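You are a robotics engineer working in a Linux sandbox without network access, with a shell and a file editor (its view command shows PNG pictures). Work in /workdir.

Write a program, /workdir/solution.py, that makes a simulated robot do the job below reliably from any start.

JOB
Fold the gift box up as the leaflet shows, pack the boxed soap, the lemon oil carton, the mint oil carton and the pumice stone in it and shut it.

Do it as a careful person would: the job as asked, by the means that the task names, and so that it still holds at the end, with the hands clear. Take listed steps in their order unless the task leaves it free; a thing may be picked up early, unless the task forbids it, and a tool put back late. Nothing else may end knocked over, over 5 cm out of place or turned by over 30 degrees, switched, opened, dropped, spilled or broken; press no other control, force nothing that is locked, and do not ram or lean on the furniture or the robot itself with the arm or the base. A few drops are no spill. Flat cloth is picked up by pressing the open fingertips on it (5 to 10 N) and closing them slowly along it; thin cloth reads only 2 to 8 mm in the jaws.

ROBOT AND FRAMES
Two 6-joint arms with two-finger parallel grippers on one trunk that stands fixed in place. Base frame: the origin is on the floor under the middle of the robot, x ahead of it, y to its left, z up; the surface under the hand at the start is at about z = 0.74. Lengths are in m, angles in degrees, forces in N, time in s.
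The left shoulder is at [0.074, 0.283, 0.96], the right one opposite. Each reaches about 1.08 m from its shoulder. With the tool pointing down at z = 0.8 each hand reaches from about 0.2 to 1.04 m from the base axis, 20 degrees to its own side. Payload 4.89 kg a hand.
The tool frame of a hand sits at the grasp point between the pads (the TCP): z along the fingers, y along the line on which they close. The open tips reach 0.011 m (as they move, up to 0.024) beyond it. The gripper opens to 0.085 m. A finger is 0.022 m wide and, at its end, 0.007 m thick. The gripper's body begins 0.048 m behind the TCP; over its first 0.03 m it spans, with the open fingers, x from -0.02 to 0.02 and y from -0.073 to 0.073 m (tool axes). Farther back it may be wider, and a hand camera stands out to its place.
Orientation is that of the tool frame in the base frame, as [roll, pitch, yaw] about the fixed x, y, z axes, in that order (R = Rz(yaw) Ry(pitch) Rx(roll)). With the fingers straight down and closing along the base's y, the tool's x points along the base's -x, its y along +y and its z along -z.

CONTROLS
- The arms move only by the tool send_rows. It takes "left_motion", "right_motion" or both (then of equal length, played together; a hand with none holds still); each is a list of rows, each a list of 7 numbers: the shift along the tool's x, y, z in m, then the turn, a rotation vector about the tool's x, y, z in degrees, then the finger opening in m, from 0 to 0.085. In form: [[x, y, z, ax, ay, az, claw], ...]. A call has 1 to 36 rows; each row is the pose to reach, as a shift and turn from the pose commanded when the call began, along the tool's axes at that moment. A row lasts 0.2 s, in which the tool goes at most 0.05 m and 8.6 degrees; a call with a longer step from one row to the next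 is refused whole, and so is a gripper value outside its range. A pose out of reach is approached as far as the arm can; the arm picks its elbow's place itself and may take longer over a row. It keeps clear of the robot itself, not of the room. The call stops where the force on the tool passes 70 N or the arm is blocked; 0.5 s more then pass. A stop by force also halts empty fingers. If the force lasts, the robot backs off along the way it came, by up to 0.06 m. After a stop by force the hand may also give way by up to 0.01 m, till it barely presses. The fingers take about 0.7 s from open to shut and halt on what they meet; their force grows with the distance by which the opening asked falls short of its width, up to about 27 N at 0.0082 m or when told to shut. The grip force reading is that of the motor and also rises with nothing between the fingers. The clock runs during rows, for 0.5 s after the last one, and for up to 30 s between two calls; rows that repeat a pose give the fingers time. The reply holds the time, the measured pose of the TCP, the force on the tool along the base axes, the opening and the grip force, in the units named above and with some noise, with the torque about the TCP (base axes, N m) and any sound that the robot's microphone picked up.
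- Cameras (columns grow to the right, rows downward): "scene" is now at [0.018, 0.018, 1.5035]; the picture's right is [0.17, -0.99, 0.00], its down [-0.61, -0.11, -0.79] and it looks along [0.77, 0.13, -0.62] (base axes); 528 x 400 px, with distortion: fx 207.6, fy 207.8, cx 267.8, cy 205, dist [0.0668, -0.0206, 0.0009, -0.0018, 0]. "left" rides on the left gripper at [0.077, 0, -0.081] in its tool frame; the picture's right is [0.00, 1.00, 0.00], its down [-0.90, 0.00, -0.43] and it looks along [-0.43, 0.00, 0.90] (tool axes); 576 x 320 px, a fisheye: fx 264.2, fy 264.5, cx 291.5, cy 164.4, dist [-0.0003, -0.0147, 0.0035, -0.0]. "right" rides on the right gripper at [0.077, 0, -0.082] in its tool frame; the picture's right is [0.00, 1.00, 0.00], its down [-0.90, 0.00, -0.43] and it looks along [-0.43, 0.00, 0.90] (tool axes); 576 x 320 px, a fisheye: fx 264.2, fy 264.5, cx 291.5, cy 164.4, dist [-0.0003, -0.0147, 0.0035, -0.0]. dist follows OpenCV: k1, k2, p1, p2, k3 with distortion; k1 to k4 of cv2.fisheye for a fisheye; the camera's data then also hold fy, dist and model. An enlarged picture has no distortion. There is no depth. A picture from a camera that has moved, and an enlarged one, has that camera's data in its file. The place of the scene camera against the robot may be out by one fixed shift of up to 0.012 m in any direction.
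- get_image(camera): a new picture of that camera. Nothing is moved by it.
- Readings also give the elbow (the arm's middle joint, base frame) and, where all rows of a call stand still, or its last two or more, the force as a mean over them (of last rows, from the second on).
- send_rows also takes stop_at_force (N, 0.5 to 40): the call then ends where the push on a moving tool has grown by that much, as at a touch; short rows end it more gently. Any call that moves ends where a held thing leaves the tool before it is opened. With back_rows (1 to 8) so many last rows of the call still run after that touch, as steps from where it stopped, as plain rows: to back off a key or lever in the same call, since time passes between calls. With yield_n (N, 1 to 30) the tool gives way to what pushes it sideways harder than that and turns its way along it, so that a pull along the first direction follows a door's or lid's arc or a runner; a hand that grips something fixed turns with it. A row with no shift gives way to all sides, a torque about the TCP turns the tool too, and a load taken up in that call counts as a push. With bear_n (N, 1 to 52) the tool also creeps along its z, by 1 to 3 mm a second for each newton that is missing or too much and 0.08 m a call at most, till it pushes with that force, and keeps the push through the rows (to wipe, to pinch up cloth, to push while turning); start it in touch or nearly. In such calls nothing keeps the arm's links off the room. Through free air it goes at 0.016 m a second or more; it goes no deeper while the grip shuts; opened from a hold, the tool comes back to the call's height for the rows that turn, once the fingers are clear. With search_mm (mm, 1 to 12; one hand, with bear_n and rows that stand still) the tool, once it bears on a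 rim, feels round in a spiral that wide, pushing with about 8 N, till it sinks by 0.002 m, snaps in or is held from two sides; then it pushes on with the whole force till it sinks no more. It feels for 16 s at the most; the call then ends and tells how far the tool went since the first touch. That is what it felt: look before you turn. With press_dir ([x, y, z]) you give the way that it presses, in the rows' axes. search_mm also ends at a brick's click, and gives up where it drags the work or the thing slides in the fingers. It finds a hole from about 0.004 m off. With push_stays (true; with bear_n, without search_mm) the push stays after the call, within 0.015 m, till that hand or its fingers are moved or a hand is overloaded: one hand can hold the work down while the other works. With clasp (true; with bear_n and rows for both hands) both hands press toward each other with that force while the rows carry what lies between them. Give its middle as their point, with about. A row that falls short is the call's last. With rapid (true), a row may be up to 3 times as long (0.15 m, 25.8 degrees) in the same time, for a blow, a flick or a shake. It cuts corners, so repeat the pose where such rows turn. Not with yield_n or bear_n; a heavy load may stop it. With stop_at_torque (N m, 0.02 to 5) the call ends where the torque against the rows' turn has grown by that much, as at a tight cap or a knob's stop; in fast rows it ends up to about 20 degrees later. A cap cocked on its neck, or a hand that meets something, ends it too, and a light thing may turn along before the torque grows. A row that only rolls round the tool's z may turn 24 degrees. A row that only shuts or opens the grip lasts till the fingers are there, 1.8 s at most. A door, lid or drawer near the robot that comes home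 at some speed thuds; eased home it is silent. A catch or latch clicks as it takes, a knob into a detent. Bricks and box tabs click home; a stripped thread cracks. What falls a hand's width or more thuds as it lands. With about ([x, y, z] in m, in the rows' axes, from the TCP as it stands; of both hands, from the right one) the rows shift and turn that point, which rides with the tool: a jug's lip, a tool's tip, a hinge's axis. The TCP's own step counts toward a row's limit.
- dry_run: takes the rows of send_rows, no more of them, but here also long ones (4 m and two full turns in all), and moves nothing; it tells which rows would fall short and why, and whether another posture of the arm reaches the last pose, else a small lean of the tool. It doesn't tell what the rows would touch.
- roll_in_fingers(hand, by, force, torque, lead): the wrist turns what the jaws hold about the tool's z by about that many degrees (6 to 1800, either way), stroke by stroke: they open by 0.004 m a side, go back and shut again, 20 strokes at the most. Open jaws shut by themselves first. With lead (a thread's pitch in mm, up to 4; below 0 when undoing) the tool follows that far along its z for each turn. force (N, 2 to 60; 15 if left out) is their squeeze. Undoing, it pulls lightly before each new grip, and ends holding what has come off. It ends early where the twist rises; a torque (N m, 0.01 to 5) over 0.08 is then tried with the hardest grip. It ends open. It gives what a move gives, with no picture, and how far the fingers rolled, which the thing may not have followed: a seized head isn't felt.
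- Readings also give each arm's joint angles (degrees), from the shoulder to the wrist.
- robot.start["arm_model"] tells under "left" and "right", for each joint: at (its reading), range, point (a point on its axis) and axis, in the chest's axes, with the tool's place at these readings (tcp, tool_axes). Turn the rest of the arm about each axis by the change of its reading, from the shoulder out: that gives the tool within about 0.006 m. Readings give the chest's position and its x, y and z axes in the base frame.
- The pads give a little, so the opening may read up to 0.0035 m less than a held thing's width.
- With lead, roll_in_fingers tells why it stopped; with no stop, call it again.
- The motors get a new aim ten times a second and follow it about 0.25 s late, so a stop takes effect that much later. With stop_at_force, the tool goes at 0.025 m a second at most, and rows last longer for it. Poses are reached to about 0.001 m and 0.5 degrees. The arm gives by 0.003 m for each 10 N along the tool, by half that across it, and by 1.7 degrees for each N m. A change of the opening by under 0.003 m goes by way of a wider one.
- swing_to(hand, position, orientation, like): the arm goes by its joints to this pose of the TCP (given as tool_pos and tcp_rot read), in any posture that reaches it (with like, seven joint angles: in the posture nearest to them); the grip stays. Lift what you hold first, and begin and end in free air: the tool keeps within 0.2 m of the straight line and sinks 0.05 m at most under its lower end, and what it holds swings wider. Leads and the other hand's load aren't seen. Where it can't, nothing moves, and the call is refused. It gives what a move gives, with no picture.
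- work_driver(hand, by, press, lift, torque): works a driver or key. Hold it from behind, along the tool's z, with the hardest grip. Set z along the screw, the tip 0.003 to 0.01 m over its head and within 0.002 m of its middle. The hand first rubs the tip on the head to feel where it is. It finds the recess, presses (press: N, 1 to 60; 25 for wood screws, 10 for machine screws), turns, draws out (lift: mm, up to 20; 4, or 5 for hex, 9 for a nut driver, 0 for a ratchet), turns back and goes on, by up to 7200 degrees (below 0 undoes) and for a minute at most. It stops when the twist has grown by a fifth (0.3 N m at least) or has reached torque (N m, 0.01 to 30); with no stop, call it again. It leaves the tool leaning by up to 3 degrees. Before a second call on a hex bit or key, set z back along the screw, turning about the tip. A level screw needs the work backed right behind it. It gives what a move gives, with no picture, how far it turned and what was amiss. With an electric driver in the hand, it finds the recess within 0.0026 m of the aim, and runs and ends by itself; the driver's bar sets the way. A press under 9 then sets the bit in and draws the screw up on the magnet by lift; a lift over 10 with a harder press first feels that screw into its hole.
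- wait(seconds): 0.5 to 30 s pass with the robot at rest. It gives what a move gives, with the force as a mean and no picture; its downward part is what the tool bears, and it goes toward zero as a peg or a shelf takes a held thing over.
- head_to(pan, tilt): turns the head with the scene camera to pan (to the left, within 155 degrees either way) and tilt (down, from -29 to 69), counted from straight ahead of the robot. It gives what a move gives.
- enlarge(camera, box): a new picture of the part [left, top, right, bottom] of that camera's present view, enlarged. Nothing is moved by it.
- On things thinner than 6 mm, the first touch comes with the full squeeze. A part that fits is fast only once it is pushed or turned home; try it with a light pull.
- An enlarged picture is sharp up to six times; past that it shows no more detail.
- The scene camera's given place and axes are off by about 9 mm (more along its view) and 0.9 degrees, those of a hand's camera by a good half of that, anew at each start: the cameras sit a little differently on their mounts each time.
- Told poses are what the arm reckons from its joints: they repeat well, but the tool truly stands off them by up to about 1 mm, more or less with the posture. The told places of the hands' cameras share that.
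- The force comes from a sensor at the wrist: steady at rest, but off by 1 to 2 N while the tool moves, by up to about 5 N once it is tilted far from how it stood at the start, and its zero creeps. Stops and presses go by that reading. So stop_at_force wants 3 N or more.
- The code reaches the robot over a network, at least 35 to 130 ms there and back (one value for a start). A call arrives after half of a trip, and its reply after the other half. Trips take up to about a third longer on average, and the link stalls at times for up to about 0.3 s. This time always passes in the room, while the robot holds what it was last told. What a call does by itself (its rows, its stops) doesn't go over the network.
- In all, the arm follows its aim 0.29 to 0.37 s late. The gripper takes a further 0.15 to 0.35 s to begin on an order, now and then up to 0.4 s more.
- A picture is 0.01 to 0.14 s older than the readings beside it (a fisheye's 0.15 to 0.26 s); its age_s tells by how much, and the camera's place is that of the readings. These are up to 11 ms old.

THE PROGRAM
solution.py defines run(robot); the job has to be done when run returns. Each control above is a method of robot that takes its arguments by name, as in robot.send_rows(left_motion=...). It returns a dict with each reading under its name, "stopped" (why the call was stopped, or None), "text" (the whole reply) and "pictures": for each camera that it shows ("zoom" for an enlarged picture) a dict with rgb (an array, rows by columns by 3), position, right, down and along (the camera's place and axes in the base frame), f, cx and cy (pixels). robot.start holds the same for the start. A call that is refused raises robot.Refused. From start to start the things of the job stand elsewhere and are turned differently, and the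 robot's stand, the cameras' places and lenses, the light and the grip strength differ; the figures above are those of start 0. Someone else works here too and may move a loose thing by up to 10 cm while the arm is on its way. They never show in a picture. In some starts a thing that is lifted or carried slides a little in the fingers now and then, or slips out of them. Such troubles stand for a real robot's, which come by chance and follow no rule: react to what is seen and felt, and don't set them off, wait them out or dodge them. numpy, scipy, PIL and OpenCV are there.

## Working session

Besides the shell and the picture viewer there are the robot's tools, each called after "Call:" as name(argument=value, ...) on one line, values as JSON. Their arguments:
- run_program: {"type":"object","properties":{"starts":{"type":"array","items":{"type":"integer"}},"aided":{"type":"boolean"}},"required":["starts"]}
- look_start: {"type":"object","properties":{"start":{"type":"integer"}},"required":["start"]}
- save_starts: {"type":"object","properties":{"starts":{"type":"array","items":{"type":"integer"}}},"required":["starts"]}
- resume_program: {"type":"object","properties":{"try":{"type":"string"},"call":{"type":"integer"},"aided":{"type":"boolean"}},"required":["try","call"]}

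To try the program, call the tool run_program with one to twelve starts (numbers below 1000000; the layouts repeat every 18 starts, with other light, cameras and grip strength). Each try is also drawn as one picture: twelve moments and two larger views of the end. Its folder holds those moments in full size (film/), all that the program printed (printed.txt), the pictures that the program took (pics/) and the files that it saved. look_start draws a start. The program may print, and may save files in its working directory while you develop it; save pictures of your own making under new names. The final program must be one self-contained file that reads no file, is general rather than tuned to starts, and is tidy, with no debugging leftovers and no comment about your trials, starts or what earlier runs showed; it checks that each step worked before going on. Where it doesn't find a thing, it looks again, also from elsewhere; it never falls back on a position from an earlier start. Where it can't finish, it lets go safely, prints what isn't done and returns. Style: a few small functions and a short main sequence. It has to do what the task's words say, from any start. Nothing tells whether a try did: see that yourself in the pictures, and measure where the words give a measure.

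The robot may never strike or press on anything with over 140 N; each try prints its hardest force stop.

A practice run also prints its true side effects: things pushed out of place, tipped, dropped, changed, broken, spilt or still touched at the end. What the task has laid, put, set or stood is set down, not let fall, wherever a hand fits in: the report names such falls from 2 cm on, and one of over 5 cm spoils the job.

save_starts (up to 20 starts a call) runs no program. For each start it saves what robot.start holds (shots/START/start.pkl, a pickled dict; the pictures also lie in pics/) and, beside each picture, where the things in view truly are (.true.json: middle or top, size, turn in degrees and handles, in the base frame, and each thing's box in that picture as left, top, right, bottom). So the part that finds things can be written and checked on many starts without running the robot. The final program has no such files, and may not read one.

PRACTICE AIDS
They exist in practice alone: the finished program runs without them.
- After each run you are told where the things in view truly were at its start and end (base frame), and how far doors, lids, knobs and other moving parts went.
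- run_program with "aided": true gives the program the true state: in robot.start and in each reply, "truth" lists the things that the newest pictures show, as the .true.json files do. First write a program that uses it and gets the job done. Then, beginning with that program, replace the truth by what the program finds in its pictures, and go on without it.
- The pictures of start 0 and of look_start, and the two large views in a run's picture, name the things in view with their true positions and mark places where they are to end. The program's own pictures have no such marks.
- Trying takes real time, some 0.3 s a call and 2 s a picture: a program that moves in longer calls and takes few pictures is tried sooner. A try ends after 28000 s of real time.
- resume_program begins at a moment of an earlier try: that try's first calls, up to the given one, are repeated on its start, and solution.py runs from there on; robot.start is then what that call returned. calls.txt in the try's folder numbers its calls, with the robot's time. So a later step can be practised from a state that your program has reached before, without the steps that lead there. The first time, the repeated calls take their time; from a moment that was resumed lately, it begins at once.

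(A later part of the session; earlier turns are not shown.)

```bash
cd /workdir; wc -l src/*
```

```text
  283 src/a_geometry.py
  144 src/b_paths.py
  153 src/c_plan.py
  207 src/d_motion.py
  289 src/e_actions.py
   84 src/f_steps.py
  357 src/g_vision.py
  214 src/h_main.py
 1731 total
```

```bash
cd /workdir; cat src/a_geometry.py src/b_paths.py
```

```text
"""Fold a flat mailer box, pack four goods in it and shut it, with two arms.

Lengths are in mm, angles in degrees.  The world frame is the robot's base frame
with z counted from the table top.  The box frame lies in the middle of the box's
floor, with x along the front wall and y toward the lid.
"""
import itertools
import re
from collections import namedtuple
from contextlib import suppress
from functools import cached_property, partial

import cv2
import numpy as np
from scipy import ndimage
from scipy.signal import correlate
from scipy.spatial import cKDTree
from scipy.spatial.transform import Rotation

HANDS = ("left", "right")
SIDES = {"left": -1, "right": 1}
TABLE = 740.0
CARD = 2.7
X, Y, Z = np.eye(3)


class Trouble(Exception):
    """A step did not go as planned."""


# ---------------------------------------------------------------- geometry

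# A hand's pose: the middle between its finger tips, its axes and its opening.
Pose = namedtuple("Pose", "tip axes width")


def cos(angle):
    return np.cos(np.radians(angle))


def sin(angle):
    return np.sin(np.radians(angle))


def bearing(vector):
    return np.degrees(np.arctan2(vector[1], vector[0]))


def wrap(angle, period=360):
    return (angle + period / 2) % period - period / 2


def heading(angle):
    return np.array([cos(angle), sin(angle), 0.0])


def unit(vectors):
    return vectors / np.linalg.norm(vectors, axis=-1, keepdims=True)


def turn(axis, angle):
    return cv2.Rodrigues(np.radians(np.asarray(axis, float) * angle))[0]


def down(yaw, lean=0.0, toward=None):
    """Axes of a hand that points down with its x along yaw and then leans over."""
    toward = yaw if toward is None else toward
    return turn(heading(toward + 90), lean) @ turn(Z, yaw) @ np.diag([1.0, -1.0, -1.0])


def pose(tip, axes, width=0.0):
    return Pose(np.array(tip, float), axes, width)


def edge_pose(point, axes, width, edge):
    """The pose that puts `edge` (tool axes, from between the tips) on `point`."""
    return pose(np.asarray(point, float) - axes @ np.asarray(edge, float), axes, width)


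def backed(at, distance):
    return at._replace(tip=at.tip - at.axes[:, 2] * distance)


def raised(at, height):
    return at._replace(tip=at.tip + Z * height)


def opened(at, width):
    return at._replace(width=width)


def flipped(at):
    """The same grip with the fingers swapped."""
    return at._replace(axes=at.axes * [-1, -1, 1])


def tip_length(width):
    """How far the finger tips reach beyond the TCP."""
    return np.interp(width, [20, 40, 60, 85], [24.2, 22.6, 19.1, 11.2])


class Frame:
    """A rigid placement; called on points, a pose or a frame, it carries them along."""

    def __init__(self, origin=(0, 0, 0), axes=np.eye(3)):
        self.origin, self.axes = np.array(origin, float), axes

    def __call__(self, thing):
        if isinstance(thing, Pose):
            return Pose(self(thing.tip), self.axes @ thing.axes, thing.width)
        if isinstance(thing, Frame):
            return Frame(self(thing.origin), self.axes @ thing.axes)
        return np.asarray(thing, float) @ self.axes.T + self.origin

    def inverse(self):
        return Frame(-self.origin @ self.axes, self.axes.T)


def on_table(x, y, yaw):
    return Frame((x, y, 0), turn(Z, yaw))


def place_of(frame):
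    return np.array([*frame.origin[:2], bearing(frame.axes[:, 0])])


# ---------------------------------------------------------------- the box

Panel = namedtuple("Panel", "parent hinge outward outline")


def mirrored(half):
    return half + [(-x, y) for x, y in half[::-1]]


def cut_pattern():
    """The panels of the flat blank, each after the one it is hinged to."""
    panels = {
        "floor": Panel(None, (0, 0), 0, mirrored([(91.5, -71.6), (91.5, 71.6)])),
        "front": Panel("floor", (0, -71.6), -90, mirrored([(91.5, -71.6), (91.5, -114.6)])),
        "rim": Panel("front", (0, -114.6), -90, mirrored([(89, -114.6), (89, -121.2)])),
        "inner": Panel("rim", (0, -121.2), -90, mirrored(
            [(87.5, -121.2), (85.5, -163.5), (68, -163.5), (66, -166.5), (35, -166.5), (33, -163.5)])),
        "back": Panel("floor", (0, 71.6), 90, mirrored([(91.5, 71.6), (91.5, 114.5)])),
        "lid": Panel("back", (0, 114.5), 90, mirrored([(87, 114.5), (87, 247.5)])),
        "flap": Panel("lid", (0, 247.5), 90, mirrored([(82, 247.5), (70, 282)])),
    }
    for side, s in SIDES.items():
        for name, parent, hinge, outward, outline in (
            ("side", "floor", (91.5, 0), 90 - 90 * s,
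             [(91.5, -68.2), (134.8, -68.2), (134.8, 68.2), (91.5, 68.2)]),
            ("front ear", f"{side} side", (113, -68.2), -90,
             [(93.5, -68.2), (93.5, -124.5), (125, -124.5), (133.3, -106), (133.3, -68.2)]),
            ("back ear", f"{side} side", (113, 68.2), 90,
             [(93.5, 68.2), (93.5, 117), (124, 117), (133.3, 99), (133.3, 68.2)]),
            ("wing", "lid", (87, 191), 90 - 90 * s,
             [(87, 119), (97, 122), (110, 135), (122, 157), (122, 226), (87, 240)]),
        ):
            panels[f"{side} {name}"] = Panel(parent, (s * hinge[0], hinge[1]), outward,
                                             [(s * x, y) for x, y in outline])
    return panels


PANELS = cut_pattern()
FLAT = dict.fromkeys(PANELS, 0.0)


def fold(angles):
    """For each panel, the frame that takes it from the flat blank to these crease angles."""
    frames = {None: Frame()}
    for name, panel in PANELS.items():
        hinge = np.array([*panel.hinge, CARD / 2])
        axes = turn(heading(panel.outward - 90), angles[name])
        frames[name] = frames[panel.parent](Frame(hinge - axes @ hinge, axes))
    return frames


def beads(corners, spacing):
    """Points along a closed outline, no farther apart than `spacing`."""
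    corners = np.array(corners, float)
    return np.vstack([np.linspace(a, b, int(np.linalg.norm(b - a) / spacing) + 1, endpoint=False)
                      for a, b in zip(corners, np.roll(corners, -1, axis=0))])


def dots(outline):
    """Points all over a panel."""
    border = beads([(x, y, CARD / 2) for x, y in outline], 20)
    middle = border.mean(0)
    return np.vstack([border, (middle + 0.65 * (border - middle))[::2], (middle + 0.3 * (border - middle))[::4]])


DOTS = {name: dots(panel.outline) for name, panel in PANELS.items()}


def card_points(angles):
    """Points on all panels, in the box frame."""
    frames = fold(angles)
    return np.vstack([frames[name](points) for name, points in DOTS.items()])


# ---------------------------------------------------------------- the goods

BOARD = 9.0
Good = namedtuple("Good", "size rounding bulge slot")
GOODS = {
    "boxed soap": Good((72, 46, 26), 2, 0, (-37, -19)),
    "lemon oil carton": Good((68, 30, 30), 2, 0, (-41, 34)),
    "mint oil carton": Good((68, 30, 30), 2, 0, (41, 34)),
    "pumice stone": Good((58, 38, 23), 15, 4, (43, -19)),
}


def block_points(size):
    """Points on the sides of a block that stands on its frame's origin."""
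    rim = beads(mirrored([(size[0] / 2, -size[1] / 2), (size[0] / 2, size[1] / 2)]), 10)
    return np.array([(x, y, z) for x, y in rim for z in (size[2] / 2, size[2])])


# ---------------------------------------------------------------- the arms

SHOULDER = {"left": np.array([60.0, 420.0, 960 - TABLE]), "right": np.array([60.0, -420.0, 960 - TABLE])}
UPPER_ARM, FOREARM, WRIST_SIDE, WRIST_LINK, HAND_LENGTH = 425.0, 392.0, 134.0, 100.0, 242.0
NEAREST_WRIST = 280.0

# Balls that cover a hand and its wrist: x, y, z from the TCP and the radius.
HAND_BALLS = np.array([
    [0, 0, -44, 26], [0, 42, -48, 25], [0, -42, -48, 25], [0, 0, -90, 40], [0, 0, -135, 43],
    [0, 0, -185, 48], [80, 0, -78, 25], [52, 0, -85, 15], [-38, 0, -76, 26], [0, 0, -242, 62]], float)
BALL_RADII = np.r_[[11, 11, 15, 15], HAND_BALLS[:, 3], [62] * 7, [80] * 3]

Posture = namedtuple("Posture", "slack roll balls")


def wrist_axes(hand, wrist, along):
    """For a wrist point and a tool direction: the arm's sideways axis and its last link."""
    offset = (wrist - SHOULDER[hand]) * [1, 1, 0]
    distance = np.maximum(np.linalg.norm(offset, axis=-1), WRIST_SIDE + 1)
    pan = np.arctan2(offset[..., 1], offset[..., 0]) - SIDES[hand] * np.arcsin(WRIST_SIDE / distance)
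    across = np.stack([-np.sin(pan), np.cos(pan), 0 * pan], axis=-1)
    return across, unit(np.cross(along, across))


def posture(hand, at):
    """Spare reach, the last joint's angle and the covering balls for one pose or a stack of them."""
    width = np.asarray(at.width, float)[..., None]
    x, y, z = (at.axes[..., i] for i in range(3))
    tcp = at.tip - z * tip_length(width)
    wrist = tcp - z * HAND_LENGTH
    across, link = wrist_axes(hand, wrist, z)
    joint = wrist - link * WRIST_LINK
    span = joint - across * SIDES[hand] * WRIST_SIDE - SHOULDER[hand]
    length = np.linalg.norm(span, axis=-1, keepdims=True)
    ahead = (length ** 2 + UPPER_ARM ** 2 - FOREARM ** 2) / (2 * length)
    elbow = unit(span) * ahead + np.cross(unit(span), across) * np.sqrt(np.maximum(UPPER_ARM ** 2 - ahead ** 2, 0))
    balls = [at.tip + y * s * (width / 2 + out) - z * back for out, back in ((2, 11), (8, 30)) for s in (-1, 1)]
    balls += [tcp + at.axes @ ball[:3] for ball in HAND_BALLS]
    balls += [joint - link * 15, wrist - link * 50, joint - across * SIDES[hand] * 67]
    balls += [SHOULDER[hand] + span + (elbow - span) * part for part in (0, 0.25, 0.5, 0.75)]
    balls += [SHOULDER[hand] + elbow + across * SIDES[hand] * 10]
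    balls += [SHOULDER[hand] + elbow * part + across * SIDES[hand] * 138 for part in (1, 0.7)]
    roll = np.degrees(np.arctan2(np.sum(np.cross(x, link) * z, axis=-1), -np.sum(x * link, axis=-1)))
    cramped = np.linalg.norm((wrist - SHOULDER[hand])[..., :2], axis=-1) - NEAREST_WRIST
    return Posture(np.minimum(UPPER_ARM + FOREARM - length[..., 0], cramped), roll, np.stack(balls, axis=-2))


def rolled_to(hand, tip, along, roll, width):
    """The pose with this tool direction and this angle of the last joint."""
    link = wrist_axes(hand, tip - along * (tip_length(width) + HAND_LENGTH), along)[1]
    x = turn(along, roll) @ -link
    return pose(tip, np.column_stack([x, np.cross(along, x), along]), width)


def stack(poses):
    return Pose(*(np.array(column) for column in zip(*poses)))


def pick(poses, index):
    return Pose(*(column[index] for column in poses))


def carried(frame, poses):
    """A stack of poses, carried along by a frame."""
    return Pose(frame(poses.tip), frame.axes @ poses.axes, poses.width)


# ---------------------------------------------------------------- hand paths, in the box frame

LIFT_WIDTH = 40.0
FINGER_HALF = 11.0
SKEW = 4.0
LID_PRESSES = [edge_pose((0, -65, 46), down(toward, lean), 0, (FINGER_HALF * (lean > 0), 0, 0))
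               for toward, lean in ((0, 0), (0, 15), (180, 15), (0, 30), (180, 30))]


def panel_frame(name):
    """On the panel's crease, with x toward its free edge."""
    panel = PANELS[name]
    return on_table(*panel.hinge, panel.outward)


def corner_at(x, z, side, roll=0.0, yaw=0.0, lean=0.0, height=0.0):
    """Open fingers before a panel's free edge, with the inner corner of one of them at x, z."""
    axes = turn(Y, lean) @ turn(Z, yaw) @ turn(X, roll) @ down(0)
    return edge_pose((x, 26 * side, z), axes, LIFT_WIDTH, (-FINGER_HALF, -26 * side, -height))


def lift_path(length, edge, level):
    """One finger presses on the edge and drags it up; then the other, still low, gets under it."""
    def pressing(rise):
        return edge - 4 - length + np.sqrt(length ** 2 - rise ** 2)
    path = [corner_at(edge - 3.5, level, 1, yaw=SKEW)] * 2
    path += [corner_at(pressing(rise), level + rise, 1, 1.1 * rise, SKEW) for rise in (2.5, 5, 7.5, 10)]
    return path + [corner_at(pressing(10) + back, level + 10, 1, 11, yaw)
                   for yaw, back in ((2, 0), (0, 0), (-2, 1), (-SKEW, 3))]


def carry_path(length, edge, level):
    """The lifted edge rides on the second finger while the hand squares up and leans out."""
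    first, last = (16, 60) if length < 60 else (8, 40)
    path = []
    for part in np.linspace(0, 1, 11):
        angle = first + part * (last - first)
        radius = length - 3.5 + part * (2.2 if length < 60 else -5.5)
        skew = min(1, 2.2 * (1 - part))
        path.append(corner_at(edge - length + radius * cos(angle), level + radius * sin(angle), -1,
                              11 * skew, -SKEW * skew, min(25, 4 + 44 * part), 9))
    return path


def push_pose(length, angle, shift=0.0):
    """Both finger tips on the outer face of a panel that stands at this angle."""
    radius = min(length - 9, 80)
    return corner_at(shift + radius * cos(angle) + CARD / 2 * sin(angle),
                     CARD / 2 + radius * sin(angle) - CARD / 2 * cos(angle), -1, lean=25)


def ear_pose(s, t, x, y, z, lean=0.0, width=0.0):
    """At the ear on side s and end t, with the inner finger's pad at x."""
    return pose((s * (x + width / 2), t * y, z), down(-90, lean, 90 - 90 * s), width)


def ear_sweep(s, t, angle):
    """The inner finger bends the ear to this angle; the outer one backs the side wall."""
    x = 90 - 34 * sin(angle)
    return ear_pose(s, t, x, 80.5 + 34 * cos(angle), 15, 0, np.interp(angle, [110, 135], [104, 96]) - x)


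def ear_paths(s, t):
    """The way down beside an ear, the push that turns it in, the overbending and the way out."""
    approach = [ear_pose(s, t, 128, 108, 75, 20), ear_pose(s, t, 125, 108, 12, 20)]
    push = [ear_pose(s, t, *at) for at in ((100, 108, 12, 20), (82, 108, 12, 20), (66, 100, 12, 12), (60, 90, 14))]
    bend = [ear_pose(s, t, 56, 89, 15, 0, 48)] * 3 + [ear_sweep(s, t, angle) for angle in range(90, 151, 6)]
    leave = [ear_sweep(s, t, angle) for angle in (138, 126, 114, 102, 90, 80)] + [ear_pose(s, t, 56, 90, 75, 0, 48)]
    return approach, push, bend, leave


def roll_pose(y, z, lean, width, edge=0.0):
    """Fingers across the front wall, with a tip edge of the inner one at y, z."""
    return edge_pose((0, y, z), down(0, lean, -90), width, (0, -width / 2 - edge, 0))


def roll_paths():
    """The way in behind the slanting front wall, the wall up and over, and the inner wall down."""
    rise = [roll_pose(-73.1 - 80 * cos(angle), 1.4 + 80 * sin(angle), 30, 40, 7)
            for angle in (28, 35, 45, 55, 65, 75, 85, 92)]
    over = [roll_pose(-71.6 + np.interp(angle, [45, 80], [2, -2]) + 39 * sin(angle) - 1.4 * cos(angle),
                      44.4 + 39 * cos(angle) + 1.4 * sin(angle), np.interp(angle, [15, 80], [30, 10]), 40, 7)
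            for angle in (15, 30, 45, 60, 70)]
    lower = [roll_pose(*at) for at in ((-39, 44, 8, 41), (-37, 38, 4, 41), (-36, 32, 0, 41), (-37, 26, 0, 37),
                                       (-39, 20, 0, 34), (-42, 15, 0, 31), (-46, 11, 0, 27), (-50, 10, 0, 24))]
    return [roll_pose(-168, 85, 30, 40, 7), roll_pose(-165, 38, 30, 40, 7)], rise, over, lower


def rim_paths():
    """The outer finger up over the rim, and down again outside the front wall."""
    return ([roll_pose(-42, 56, 0, 41)] * 2 + [roll_pose(-42, 55, 0, 20.4)] * 4,
            [roll_pose(-42, 50, -6, 20.4)] * 2 + [roll_pose(-41, 50, -3, 44)] * 4 + [roll_pose(-40, 47, 8, 44)])


def uncurl_paths():
    """For a front wall that has sprung back half rolled: the fingers straddle it and set it upright."""
    def outer_at(y, z, lean=30, width=61):
        return edge_pose((0, y, z), down(0, lean, -90), width, (0, width / 2, 0))
    rise = [outer_at(-73.5 - 30 * cos(angle), 30 * sin(angle)) for angle in (45, 60, 75, 90)]
    return [outer_at(-135, 80), outer_at(-112, 18)], rise, [outer_at(-73.5, 33, 22, 48), outer_at(-73.5, 37, 12, 41)]


def lid_frames(back, lid, flap=0.0):
    frames = fold({**FLAT, "back": back, "lid": lid, "flap": flap})
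    return frames["lid"], frames["flap"]


def wing_grip(s, back, width=0.0):
    """Pinching a lid wing while the back wall stands at this angle."""
    return lid_frames(back, 0)[0](pose((88.5 * s, 194.5, 15.4), down(90, 45), width))


def lid_push(back, lid, distance, lean, width=70.0):
    """The upper of two open fingers on the lid's outer face, this far from its crease."""
    point = lid_frames(back, lid)[0]((0, 114.5 + distance, 0))
    return edge_pose(point, down(180, lean, 90), width, (0, -width / 2, 0))


def lid_straddle(lid, width, backing=(0, 72.0, 36.0)):
    """One finger on the lid and the other behind the back wall."""
    frame = lid_frames(90, lid)[0]
    offset, along = backing - frame((0, 114.5, 0)), frame.axes[:, 1]
    distance = offset @ along + np.sqrt(width ** 2 - offset @ offset + (offset @ along) ** 2)
    span = along * distance - offset
    return lid_push(90, lid, distance, np.degrees(np.arctan2(span[2], -span[1])), width)


def front_push(point, lean):
    """Shut fingers that lean out over the front, with their leading edge on a point."""
    return edge_pose(point, down(-90, lean), 0, (-FINGER_HALF, 0, 0))


def flap_push(lid, flap, radius, gap=0.0):
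    return front_push(lid_frames(90, lid, flap)[1]((0, 247.5 + radius, -gap)), 18)


def lid_paths():
    """The way in under the resting lid, and the push that takes it over the box."""
    behind = pose((0, 300, 70), down(180, 60, 90), 70)
    over = [lid_push(*at) for at in ((36, 0, 120, 60), (50, 0, 115, 60), (70, 3, 110, 58),
                                     (88, 6, 100, 55), (90, 15, 75, 52), (90, 25, 62, 50))]
    return [raised(behind, 50), behind], over + [lid_straddle(lid, 70) for lid in (40, 50, 58, 62)]
```

```bash
cd /workdir; cat src/e_actions.py src/f_steps.py
```

```text
# ---------------------------------------------------------------- folding

def pin(job, hand, at, newtons):
    """Presses the box to the table until this hand is moved again."""
    hand.travel(backed(raised(at, 6), 75))
    job.confirm()
    if hand.touch(raised(at, 6), 8, 5):
        raise Trouble("the hand met something on its way down")
    hand.press(-Z, newtons, 1, push_stays=True)


def lift_edge(hand, length):
    """Feels for the table and a flat panel's free edge, and lifts the edge.  Returns where it was."""
    start = corner_at(length + 8, 0, 1, yaw=SKEW)
    hand.travel(raised(start, 75))
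    hand.fly([raised(start, 7)])
    level = 1.0 + (hand.where().tip[2] if hand.touch(raised(start, -3), 3) else 0)
    hand.go([raised(start, level)], 5)
    if not hand.touch(corner_at(length - 8, level, 1, yaw=SKEW), 1.5):
        raise Trouble("the edge of a panel was not felt")
    edge = length + 8 + hand.where().tip[0] - start.tip[0]
    hand.go(lift_path(length, edge, level), 20)
    hand.go(carry_path(length, edge, level), 20)
    return edge


def crease(name, length, top, newtons, job, hand, _):
    """Bends a panel up to the angle `top`; pressing it there for a while makes the crease keep."""
    hand, shift = hand.within(panel_frame(name)), 0.0
    first = 62 if length < 60 else 44
    if job.shape[name] < 25:
        shift = lift_edge(hand, length) - length
    else:
        first = min(first, job.shape[name] - 10)
        behind = corner_at(length + 15, 12, -1, lean=25)
        hand.travel(raised(behind, 65))
        hand.fly([behind])
    hand.go([push_pose(length, angle, shift) for angle in (*np.arange(first, top, 8), top)], 12)
    if newtons:
        hand.press(np.array([-sin(top), 0, cos(top)]), newtons, 5)
    leave = [push_pose(length, angle, shift) for angle in (135, 120, 105, 90, 75, 60) if angle <= top]
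    hand.fly(leave + [raised(push_pose(length + 12, 55), 45)])


def fold_ear(s, t, job, hand, _):
    approach, push, bend, leave = ear_paths(s, t)
    hand.travel(approach[0])
    hand.fly(approach[1:])
    hand.go(push, 6)
    hand.go(bend, 5)
    job.arms.wait(4)
    hand.fly(leave, 10)


def pinch_walls(hand):
    """Squeezes the inner wall to the front wall, lifting so that its tabs clear the floor."""
    for y, z in [(-63, 11), (-64.5, 14), (-66, 17), (-67, 20), (-68, 23)] * 3:
        hand.go([pose((0, y, z), down(0))] * 4, 4)
        if hand.arms.width(hand.name) < 11:
            hand.go([pose((0, -68, 7), down(0))] * 4, 4)
            return True
    return False


def roll_in(job, hand, _):
    """Rolls the inner wall over the ears and presses its tabs home."""
    approach, rise, over, lower = roll_paths()
    curled = job.shape["inner"] > 30
    if curled:
        approach, rise, over = uncurl_paths()
    hand.travel(approach[0])
    hand.fly(approach[1:])
    hand.go(rise, 8)
    hand.go(over, 4)
    if not curled:
        onto_rim, off_rim = rim_paths()
        hand.go(onto_rim, 4)
        hand.press(-Z, 16, 3)
        hand.go(off_rim, 4)
    hand.go([at for at in lower for _ in range(2)], 4)
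    if not pinch_walls(hand):
        hand.grip(30)
        hand.fly(uncurl_paths()[2][::-1] + uncurl_paths()[1][::-1], 8)
        raise Trouble("the inner wall stuck")
    hand.grip(30)
    over_rim = pose((0, -68, 52), down(0))
    hand.fly([opened(raised(over_rim, 15), 30)] + [raised(over_rim, 15)] * 4 + [over_rim])
    hand.press(-Z, 20, 3)
    hand.fly([raised(over_rim, 50)])


def raise_back(job, hand, _):
    """Swings the back wall up by one of the lid's wings."""
    s = (-1, 1)[hand.way // 2]
    hand.travel(backed(wing_grip(s, 0, 30), 60))
    hand.fly([wing_grip(s, 0, 30)])
    if hand.grip(0) < 0.8:
        hand.grip(30)
        raise Trouble("the lid's wing was missed")
    hand.go([wing_grip(s, back) for back in range(5, 91, 5)], 20)
    job.arms.wait(4)
    hand.go([wing_grip(s, back) for back in range(85, 54, -5)], 20)
    hand.grip(30)
    hand.fly([backed(wing_grip(s, 55, 30), 60)])


def shut(job, back_hand, front_hand):
    """One hand folds the lid over while the other stops the box and then tucks the flap in."""
    approach, over = lid_paths()
    stop = front_push((0, -74, 38), 35)
    aside = front_push((0, -100, 38), 35)
    front_hand.travel(raised(aside, 55))
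    back_hand.travel(approach[0])
    job.confirm()
    front_hand.fly([aside, stop])
    back_hand.fly(approach[1:])
    back_hand.go(over, 8)
    front_hand.fly([aside, pose((0, -120, 125), down(-90, 18))])
    back_hand, front_hand = (hand.within(on_table(0, -7, 0)) for hand in (back_hand, front_hand))
    back_hand.go([lid_straddle(62, 70)], 2)
    front_hand.fly([flap_push(60, 35, 29, 20)])
    front_hand.go([flap_push(*at) for at in ((60, 45, 29), (60, 60, 27), (60, 75, 25), (61, 90, 23), (62, 108, 21))], 3)
    for lid, radius, width in ((66, 21, 67), (71, 21, 64), (76, 20, 61), (80, 16, 61)):
        job.arms.move({front_hand.name: front_hand.world([flap_push(lid, 108, radius)] * 2),
                       back_hand.name: back_hand.world([lid_straddle(lid + 1, width)] * 2)}, 3)
    back_hand.go([lid_straddle(84, 61)], 3)
    front_hand.fly([pose((0, -100, 70), down(-90, 18))])
    back_hand.go([lid_straddle(lid, 61) for lid in (86, 90)], 3)
    job.arms.wait(2)
    back_hand.fly([pose((0, 80, 120), lid_straddle(90, 61).axes, 70)], 10)


def press_lid(job, hand, _):
    """Presses the lid's front edge down till it is level with the front wall."""
    at = LID_PRESSES[hand.way // 2]
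    hand.travel(raised(at, 60))
    hand.touch(raised(at, 1), 5, 6)
    hand.press(-Z, 10, 4)
    hand.fly([raised(at, 60)], 10)


# ---------------------------------------------------------------- packing

def grips(name):
    """The ways to hold one of the goods, in its frame: across it or by its ends, upright or leaning."""
    length, width, height = GOODS[name].size
    return [pose((0, 0, height - 13), down(yaw + spin, lean, yaw), across)
            for yaw, across in ((0, width), (180, width), (90, length), (270, length))
            for lean in (0, 15, 30) for spin in (0, 180)]


def slot_frames(name):
    return [Frame((*GOODS[name].slot, CARD), turn(Z, yaw)) for yaw in (0, 180)]


def picks(job, name, hand):
    """The grips in which a hand can take one of the goods, each with its margin."""
    others = cKDTree(np.vstack([job.room.tall, job.box(card_points(job.shape)), job.goods_points(but=name)]))
    paths = carried(job.goods[name], stack([stack([at, raised(at, 70)]) for at in grips(name)]))
    margins = job.room.freedom(hand, paths, others)[0]
    return [(margin, at) for margin, at in zip(margins, grips(name)) if margin > 0]


def plan_carry(job, name, hand):
    """The grip, its opening on the way down and the way round in the slot that leave most to spare."""
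    options = []
    for (spare, grip), slot in itertools.product(picks(job, name, hand), slot_frames(name)):
        path = stack([job.box(slot(raised(grip, height))) for height in (0, 70)])
        margin = min(spare, job.room.freedom(hand, stack([path]))[0][0])
        if margin > 0:
            crosswise = grip.width == GOODS[name].size[1]
            ajar = opened(grip, min(85, grip.width + np.clip(8 + 1.5 * spare, 10, 26)))
            options.append((min(margin, 20) + 20 * crosswise - 10 * grip.axes[2, 2], grip, ajar, slot))
    if not options:
        raise Trouble(f"the {name} cannot be reached")
    return max(options, key=lambda option: option[0])[1:]


def take(job, name, arm):
    """Grips one of the goods, looking at it again from close by.  Returns the grip and the slot."""
    for _ in range(4):
        grip, ajar, slot = plan_carry(job, name, arm)
        expected = job.goods[name]
        job.arms.travel(arm, expected(raised(ajar, 70)))
        seen = job.find_good(name, job.eyes.view(arm), 150)
        if not seen:
            job.stand_back(arm)
            job.search_goods([name])
        if effort(place_of(expected), place_of(job.goods[name])) < 0.3:
            break
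    else:
        raise Trouble(f"the {name} is not where it was seen")
    hand = Hand(job.arms, arm, job.goods[name])
    if not seen:
        hand.travel(raised(ajar, 70))
    hand.fly([raised(ajar, 65), raised(ajar, 36)])
    if hand.touch(ajar, 6, 6):
        raise Trouble(f"the fingers met something beside the {name}")
    if abs(hand.grip(grip.width - 12) - grip.width) > 6:
        hand.grip(ajar.width)
        raise Trouble(f"the {name} was not gripped squarely")
    return grip, slot


def set_down(hand, holding):
    """Lowers what is held till it stands.  Lets go and tells so only if that is at the expected height."""
    hand.fly([raised(holding, 60)], carrying=True)
    hand.touch(raised(holding, -6), 6, 5)
    standing = hand.where().tip[2] < holding.tip[2] + 12
    if standing:
        hand.grip(hand.arms.width(hand.name) + 8)
    hand.fly([raised(hand.where(), 80)], 12)
    return standing


def pack(name, job, hand, _):
    """Carries one of the goods to its slot and sets it down by touch; failing that, puts it back."""
    grip, slot = take(job, name, hand.name)
    hand = Hand(job.arms, hand.name, job.goods[name])
    holding = hand.local(job.arms.told[hand.name])
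    try:
        hand.fly([raised(holding, 60)], 15, carrying=True)
        hand.frame = job.box(slot)
        hand.travel(raised(holding, 66), carrying=True)
        job.confirm()
        if job.arms.width(hand.name) < grip.width - 6:
            raise Trouble(f"the {name} slipped out of the fingers")
        if not set_down(hand, holding):
            raise Trouble(f"the {name} does not go down into its place")
        job.goods[name] = hand.frame
    except Trouble:
        job.arms.wait(1)
        if job.arms.holds(hand.name):
            hand.frame = job.goods[name]
            hand.travel(raised(holding, 66))
            set_down(hand, holding)
        raise


# ---------------------------------------------------------------- sliding the box

def handles(shape):
    """Poses that pinch a side wall, or, while both lie flat, press on one with open fingers."""
    standing = [s for side, s in SIDES.items() if shape[f"{side} side"] > 60]
    if not standing:
        return [pose((112 * s, 0, CARD + 11 * sin(lean)), down(toward + spin, lean, toward), 82)
                for lean in (0, 15, 30) for s in SIDES.values() for toward in (0, 180) for spin in (0, 180)]
    poses = [pose((92.5 * s, 0, 33 - lean / 8), down(toward + spin, lean, toward), 0)
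             for lean in (0, 15, 30, 45) for s in standing for toward in (90, 270) for spin in (0, 180)]
    clear = gaps(posture("left", stack(poses)).balls[:, 4:14], cKDTree(card_points(shape))).min(1) > 2
    return list(itertools.compress(poses, clear))


def plan_slide(job, goal):
    """The hand and the handle that take the box farthest toward the goal, and its frames on the way."""
    now, ways = place_of(job.box), handles(job.shape)
    change = difference(now, goal)
    if ways[0].width:
        change /= max(1, np.hypot(*change[:2]) / 120, abs(change[2]) / 45)
    for part in (1, 0.7, 0.45, 0.25):
        count = int(part * max(np.hypot(*change[:2]) / 10, abs(change[2]) / 3)) + 2
        frames = [on_table(*now + share * change) for share in np.linspace(0, part, count)]
        paths = stack([stack([frame(at) for frame in frames]) for at in ways])
        supported = job.room.depth(paths.tip).min(1) > (50 if ways[0].width else -20)
        margin, hand, way = max((margin * supported[way], hand, -way) for hand in HANDS
                                for way, margin in enumerate(job.room.freedom(hand, paths)[0].clip(0)))
        if margin > 4:
            return hand, ways[-way], frames
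    raise Trouble("no hand can slide the box there")


def slide(job, goal):
    name, handle, frames = plan_slide(job, goal)
    hand = Hand(job.arms, name, job.box)
    if handle.width:
        pin(job, hand, handle, 10)
        path = [frame(hand.where()) for frame in frames]
        job.arms.press(name, -Z, 10, path, 5)
    else:
        hand.travel(backed(opened(handle, 24), 65))
        job.confirm()
        hand.fly([opened(handle, 24)], 12)
        hand.grip(0)
        job.arms.move({name: [frame(handle) for frame in frames]}, 12)
        hand.grip(24)
    job.box = frames[-1]
    job.stand_back(name)


# ---------------------------------------------------------------- the steps of the job

FLOOR_SPOTS = [(x, y, CARD) for x in (0, -35, 35) for y in (0, 32, -25)]
LID_SPOTS = [(x, y, CARD) for x, y in ((0, 180), (-30, 180), (30, 180), (0, 205), (0, 155))]
FLOOR_SUPPORT = np.array([(x, y, 0) for x in (-80, 80) for y in (-66, 66)], float)
LID_SUPPORT = np.vstack([FLOOR_SUPPORT, [(-80, 235, 0), (80, 235, 0)]])


def stands(name, least, job):
    return job.shape[name] >= least


def is_locked(job):
    return job.arms.heard.count("click") >= 2


def is_shut(least, job):
    """Whether the lid is down, with neither the flap nor a wing left outside."""
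    tucked = all(view.excess(job.box, job.shape) < 600 for view in job.views)
    return tucked and job.shape["back"] + job.shape["lid"] > least


def is_packed(name, job):
    """Whether one of the goods has been set down in its slot and shows inside the box's walls."""
    if np.linalg.norm(job.box.inverse()(job.goods[name].origin)[:2] - GOODS[name].slot) > 15:
        return False
    for view in job.views:
        rgb, clear, points = view.plan_view(job.box.origin + Z * (CARD + GOODS[name].size[2]), 130, 1.5)
        inside = (abs(job.box.inverse()(points)[..., :2]) < [84, 60]).all(-1)
        if np.sum(is_good(rgb, name) & clear & inside) > 150:
            return True
    return False


def list_steps(job):
    """The steps, in the leaflet's order."""
    steps, shape = [], dict(FLAT)

    def add(name, action, check, result, leads, spots=None, passing=(), support=FLOOR_SUPPORT, helpers=None,
            hands=HANDS):
        if spots:
            helpers = holds(spots, [shape, {**shape, **dict(passing)}, {**shape, **result}])
        shape.update(result)
        steps.append(Step(name, action, check, result, stack(leads), helpers, support, hands))

    def add_crease(name, length, top, newtons, rest, least, spots=FLOOR_SPOTS, support=FLOOR_SUPPORT):
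        start = corner_at(length + 8, 0, 1, yaw=SKEW)
        keys = [raised(start, 75), start, push_pose(length, 60), push_pose(length, top)]
        add(f"fold the {name}", partial(crease, name, length, top, newtons), partial(stands, name, least), {name: rest},
            both_ways([panel_frame(name)(at) for at in keys]), spots, {name: top}, support)

    for side in HANDS:
        add_crease(f"{side} side", 43.3, 143, 11, 83, 72)
    for (s, side), (t, end) in itertools.product(((1, "right"), (-1, "left")), ((-1, "front"), (1, "back"))):
        approach, push, bend, _ = ear_paths(s, t)
        name = f"{side} {end} ear"
        add(f"fold the {name}", partial(fold_ear, s, t), partial(stands, name, 65), {name: 86},
            both_ways([*approach, push[-1], bend[3], bend[-1]]), FLOOR_SPOTS, {name: 150})
    add_crease("front", 92, 92, 0, 45, 30)
    approach, rise, over, lower = roll_paths()
    add("roll the inner wall in", roll_in, is_locked,
        {"front": 89, "rim": 86, "inner": 93, "left side": 89, "right side": 89},
        both_ways([approach[0], rise[-1], over[-1], lower[2], lower[-1]]), FLOOR_SPOTS, {"front": 90, "rim": 80})
    for side in HANDS:
        add_crease(f"{side} wing", 35, 140, 8, 84, 72, LID_SPOTS, LID_SUPPORT)
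    add_crease("flap", 34.5, 105, 0, 50, 35, LID_SPOTS, LID_SUPPORT)
    swings = [[backed(wing_grip(s, 0, 30), 60)] + [wing_grip(s, back) for back in (0, 30, 60, 90)] for s in (-1, 1)]
    add("raise the back wall", raise_back, partial(stands, "back", 28), {"back": 39},
        both_ways(swings[0]) + both_ways(swings[1]), FLOOR_SPOTS, {"back": 90})
    for name in GOODS:
        hand = nearer(job.goods[name].origin)
        leads = [stack([slot(raised(grip, height)) for height in (0, 70)])
                 for grip in [at for _, at in picks(job, name, hand)] or grips(name) for slot in slot_frames(name)]
        add(f"pack the {name}", partial(pack, name), partial(is_packed, name), {}, leads, hands=[hand])
    approach, over = lid_paths()
    closed = {"back": 88, "lid": 92, "flap": 86}
    add("shut the box", shut, partial(is_shut, 166), closed,
        both_ways([*approach, over[2], over[5], lid_straddle(90, 61)]),
        helpers=stack(both_ways([front_push((0, -74, 38), 35), flap_push(60, 35, 29, 20), flap_push(80, 108, 16)])))
    add("press the lid home", press_lid, partial(is_shut, 176.5), closed,
        [way for at in LID_PRESSES for way in both_ways([raised(at, 60), at])])
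    return steps
```

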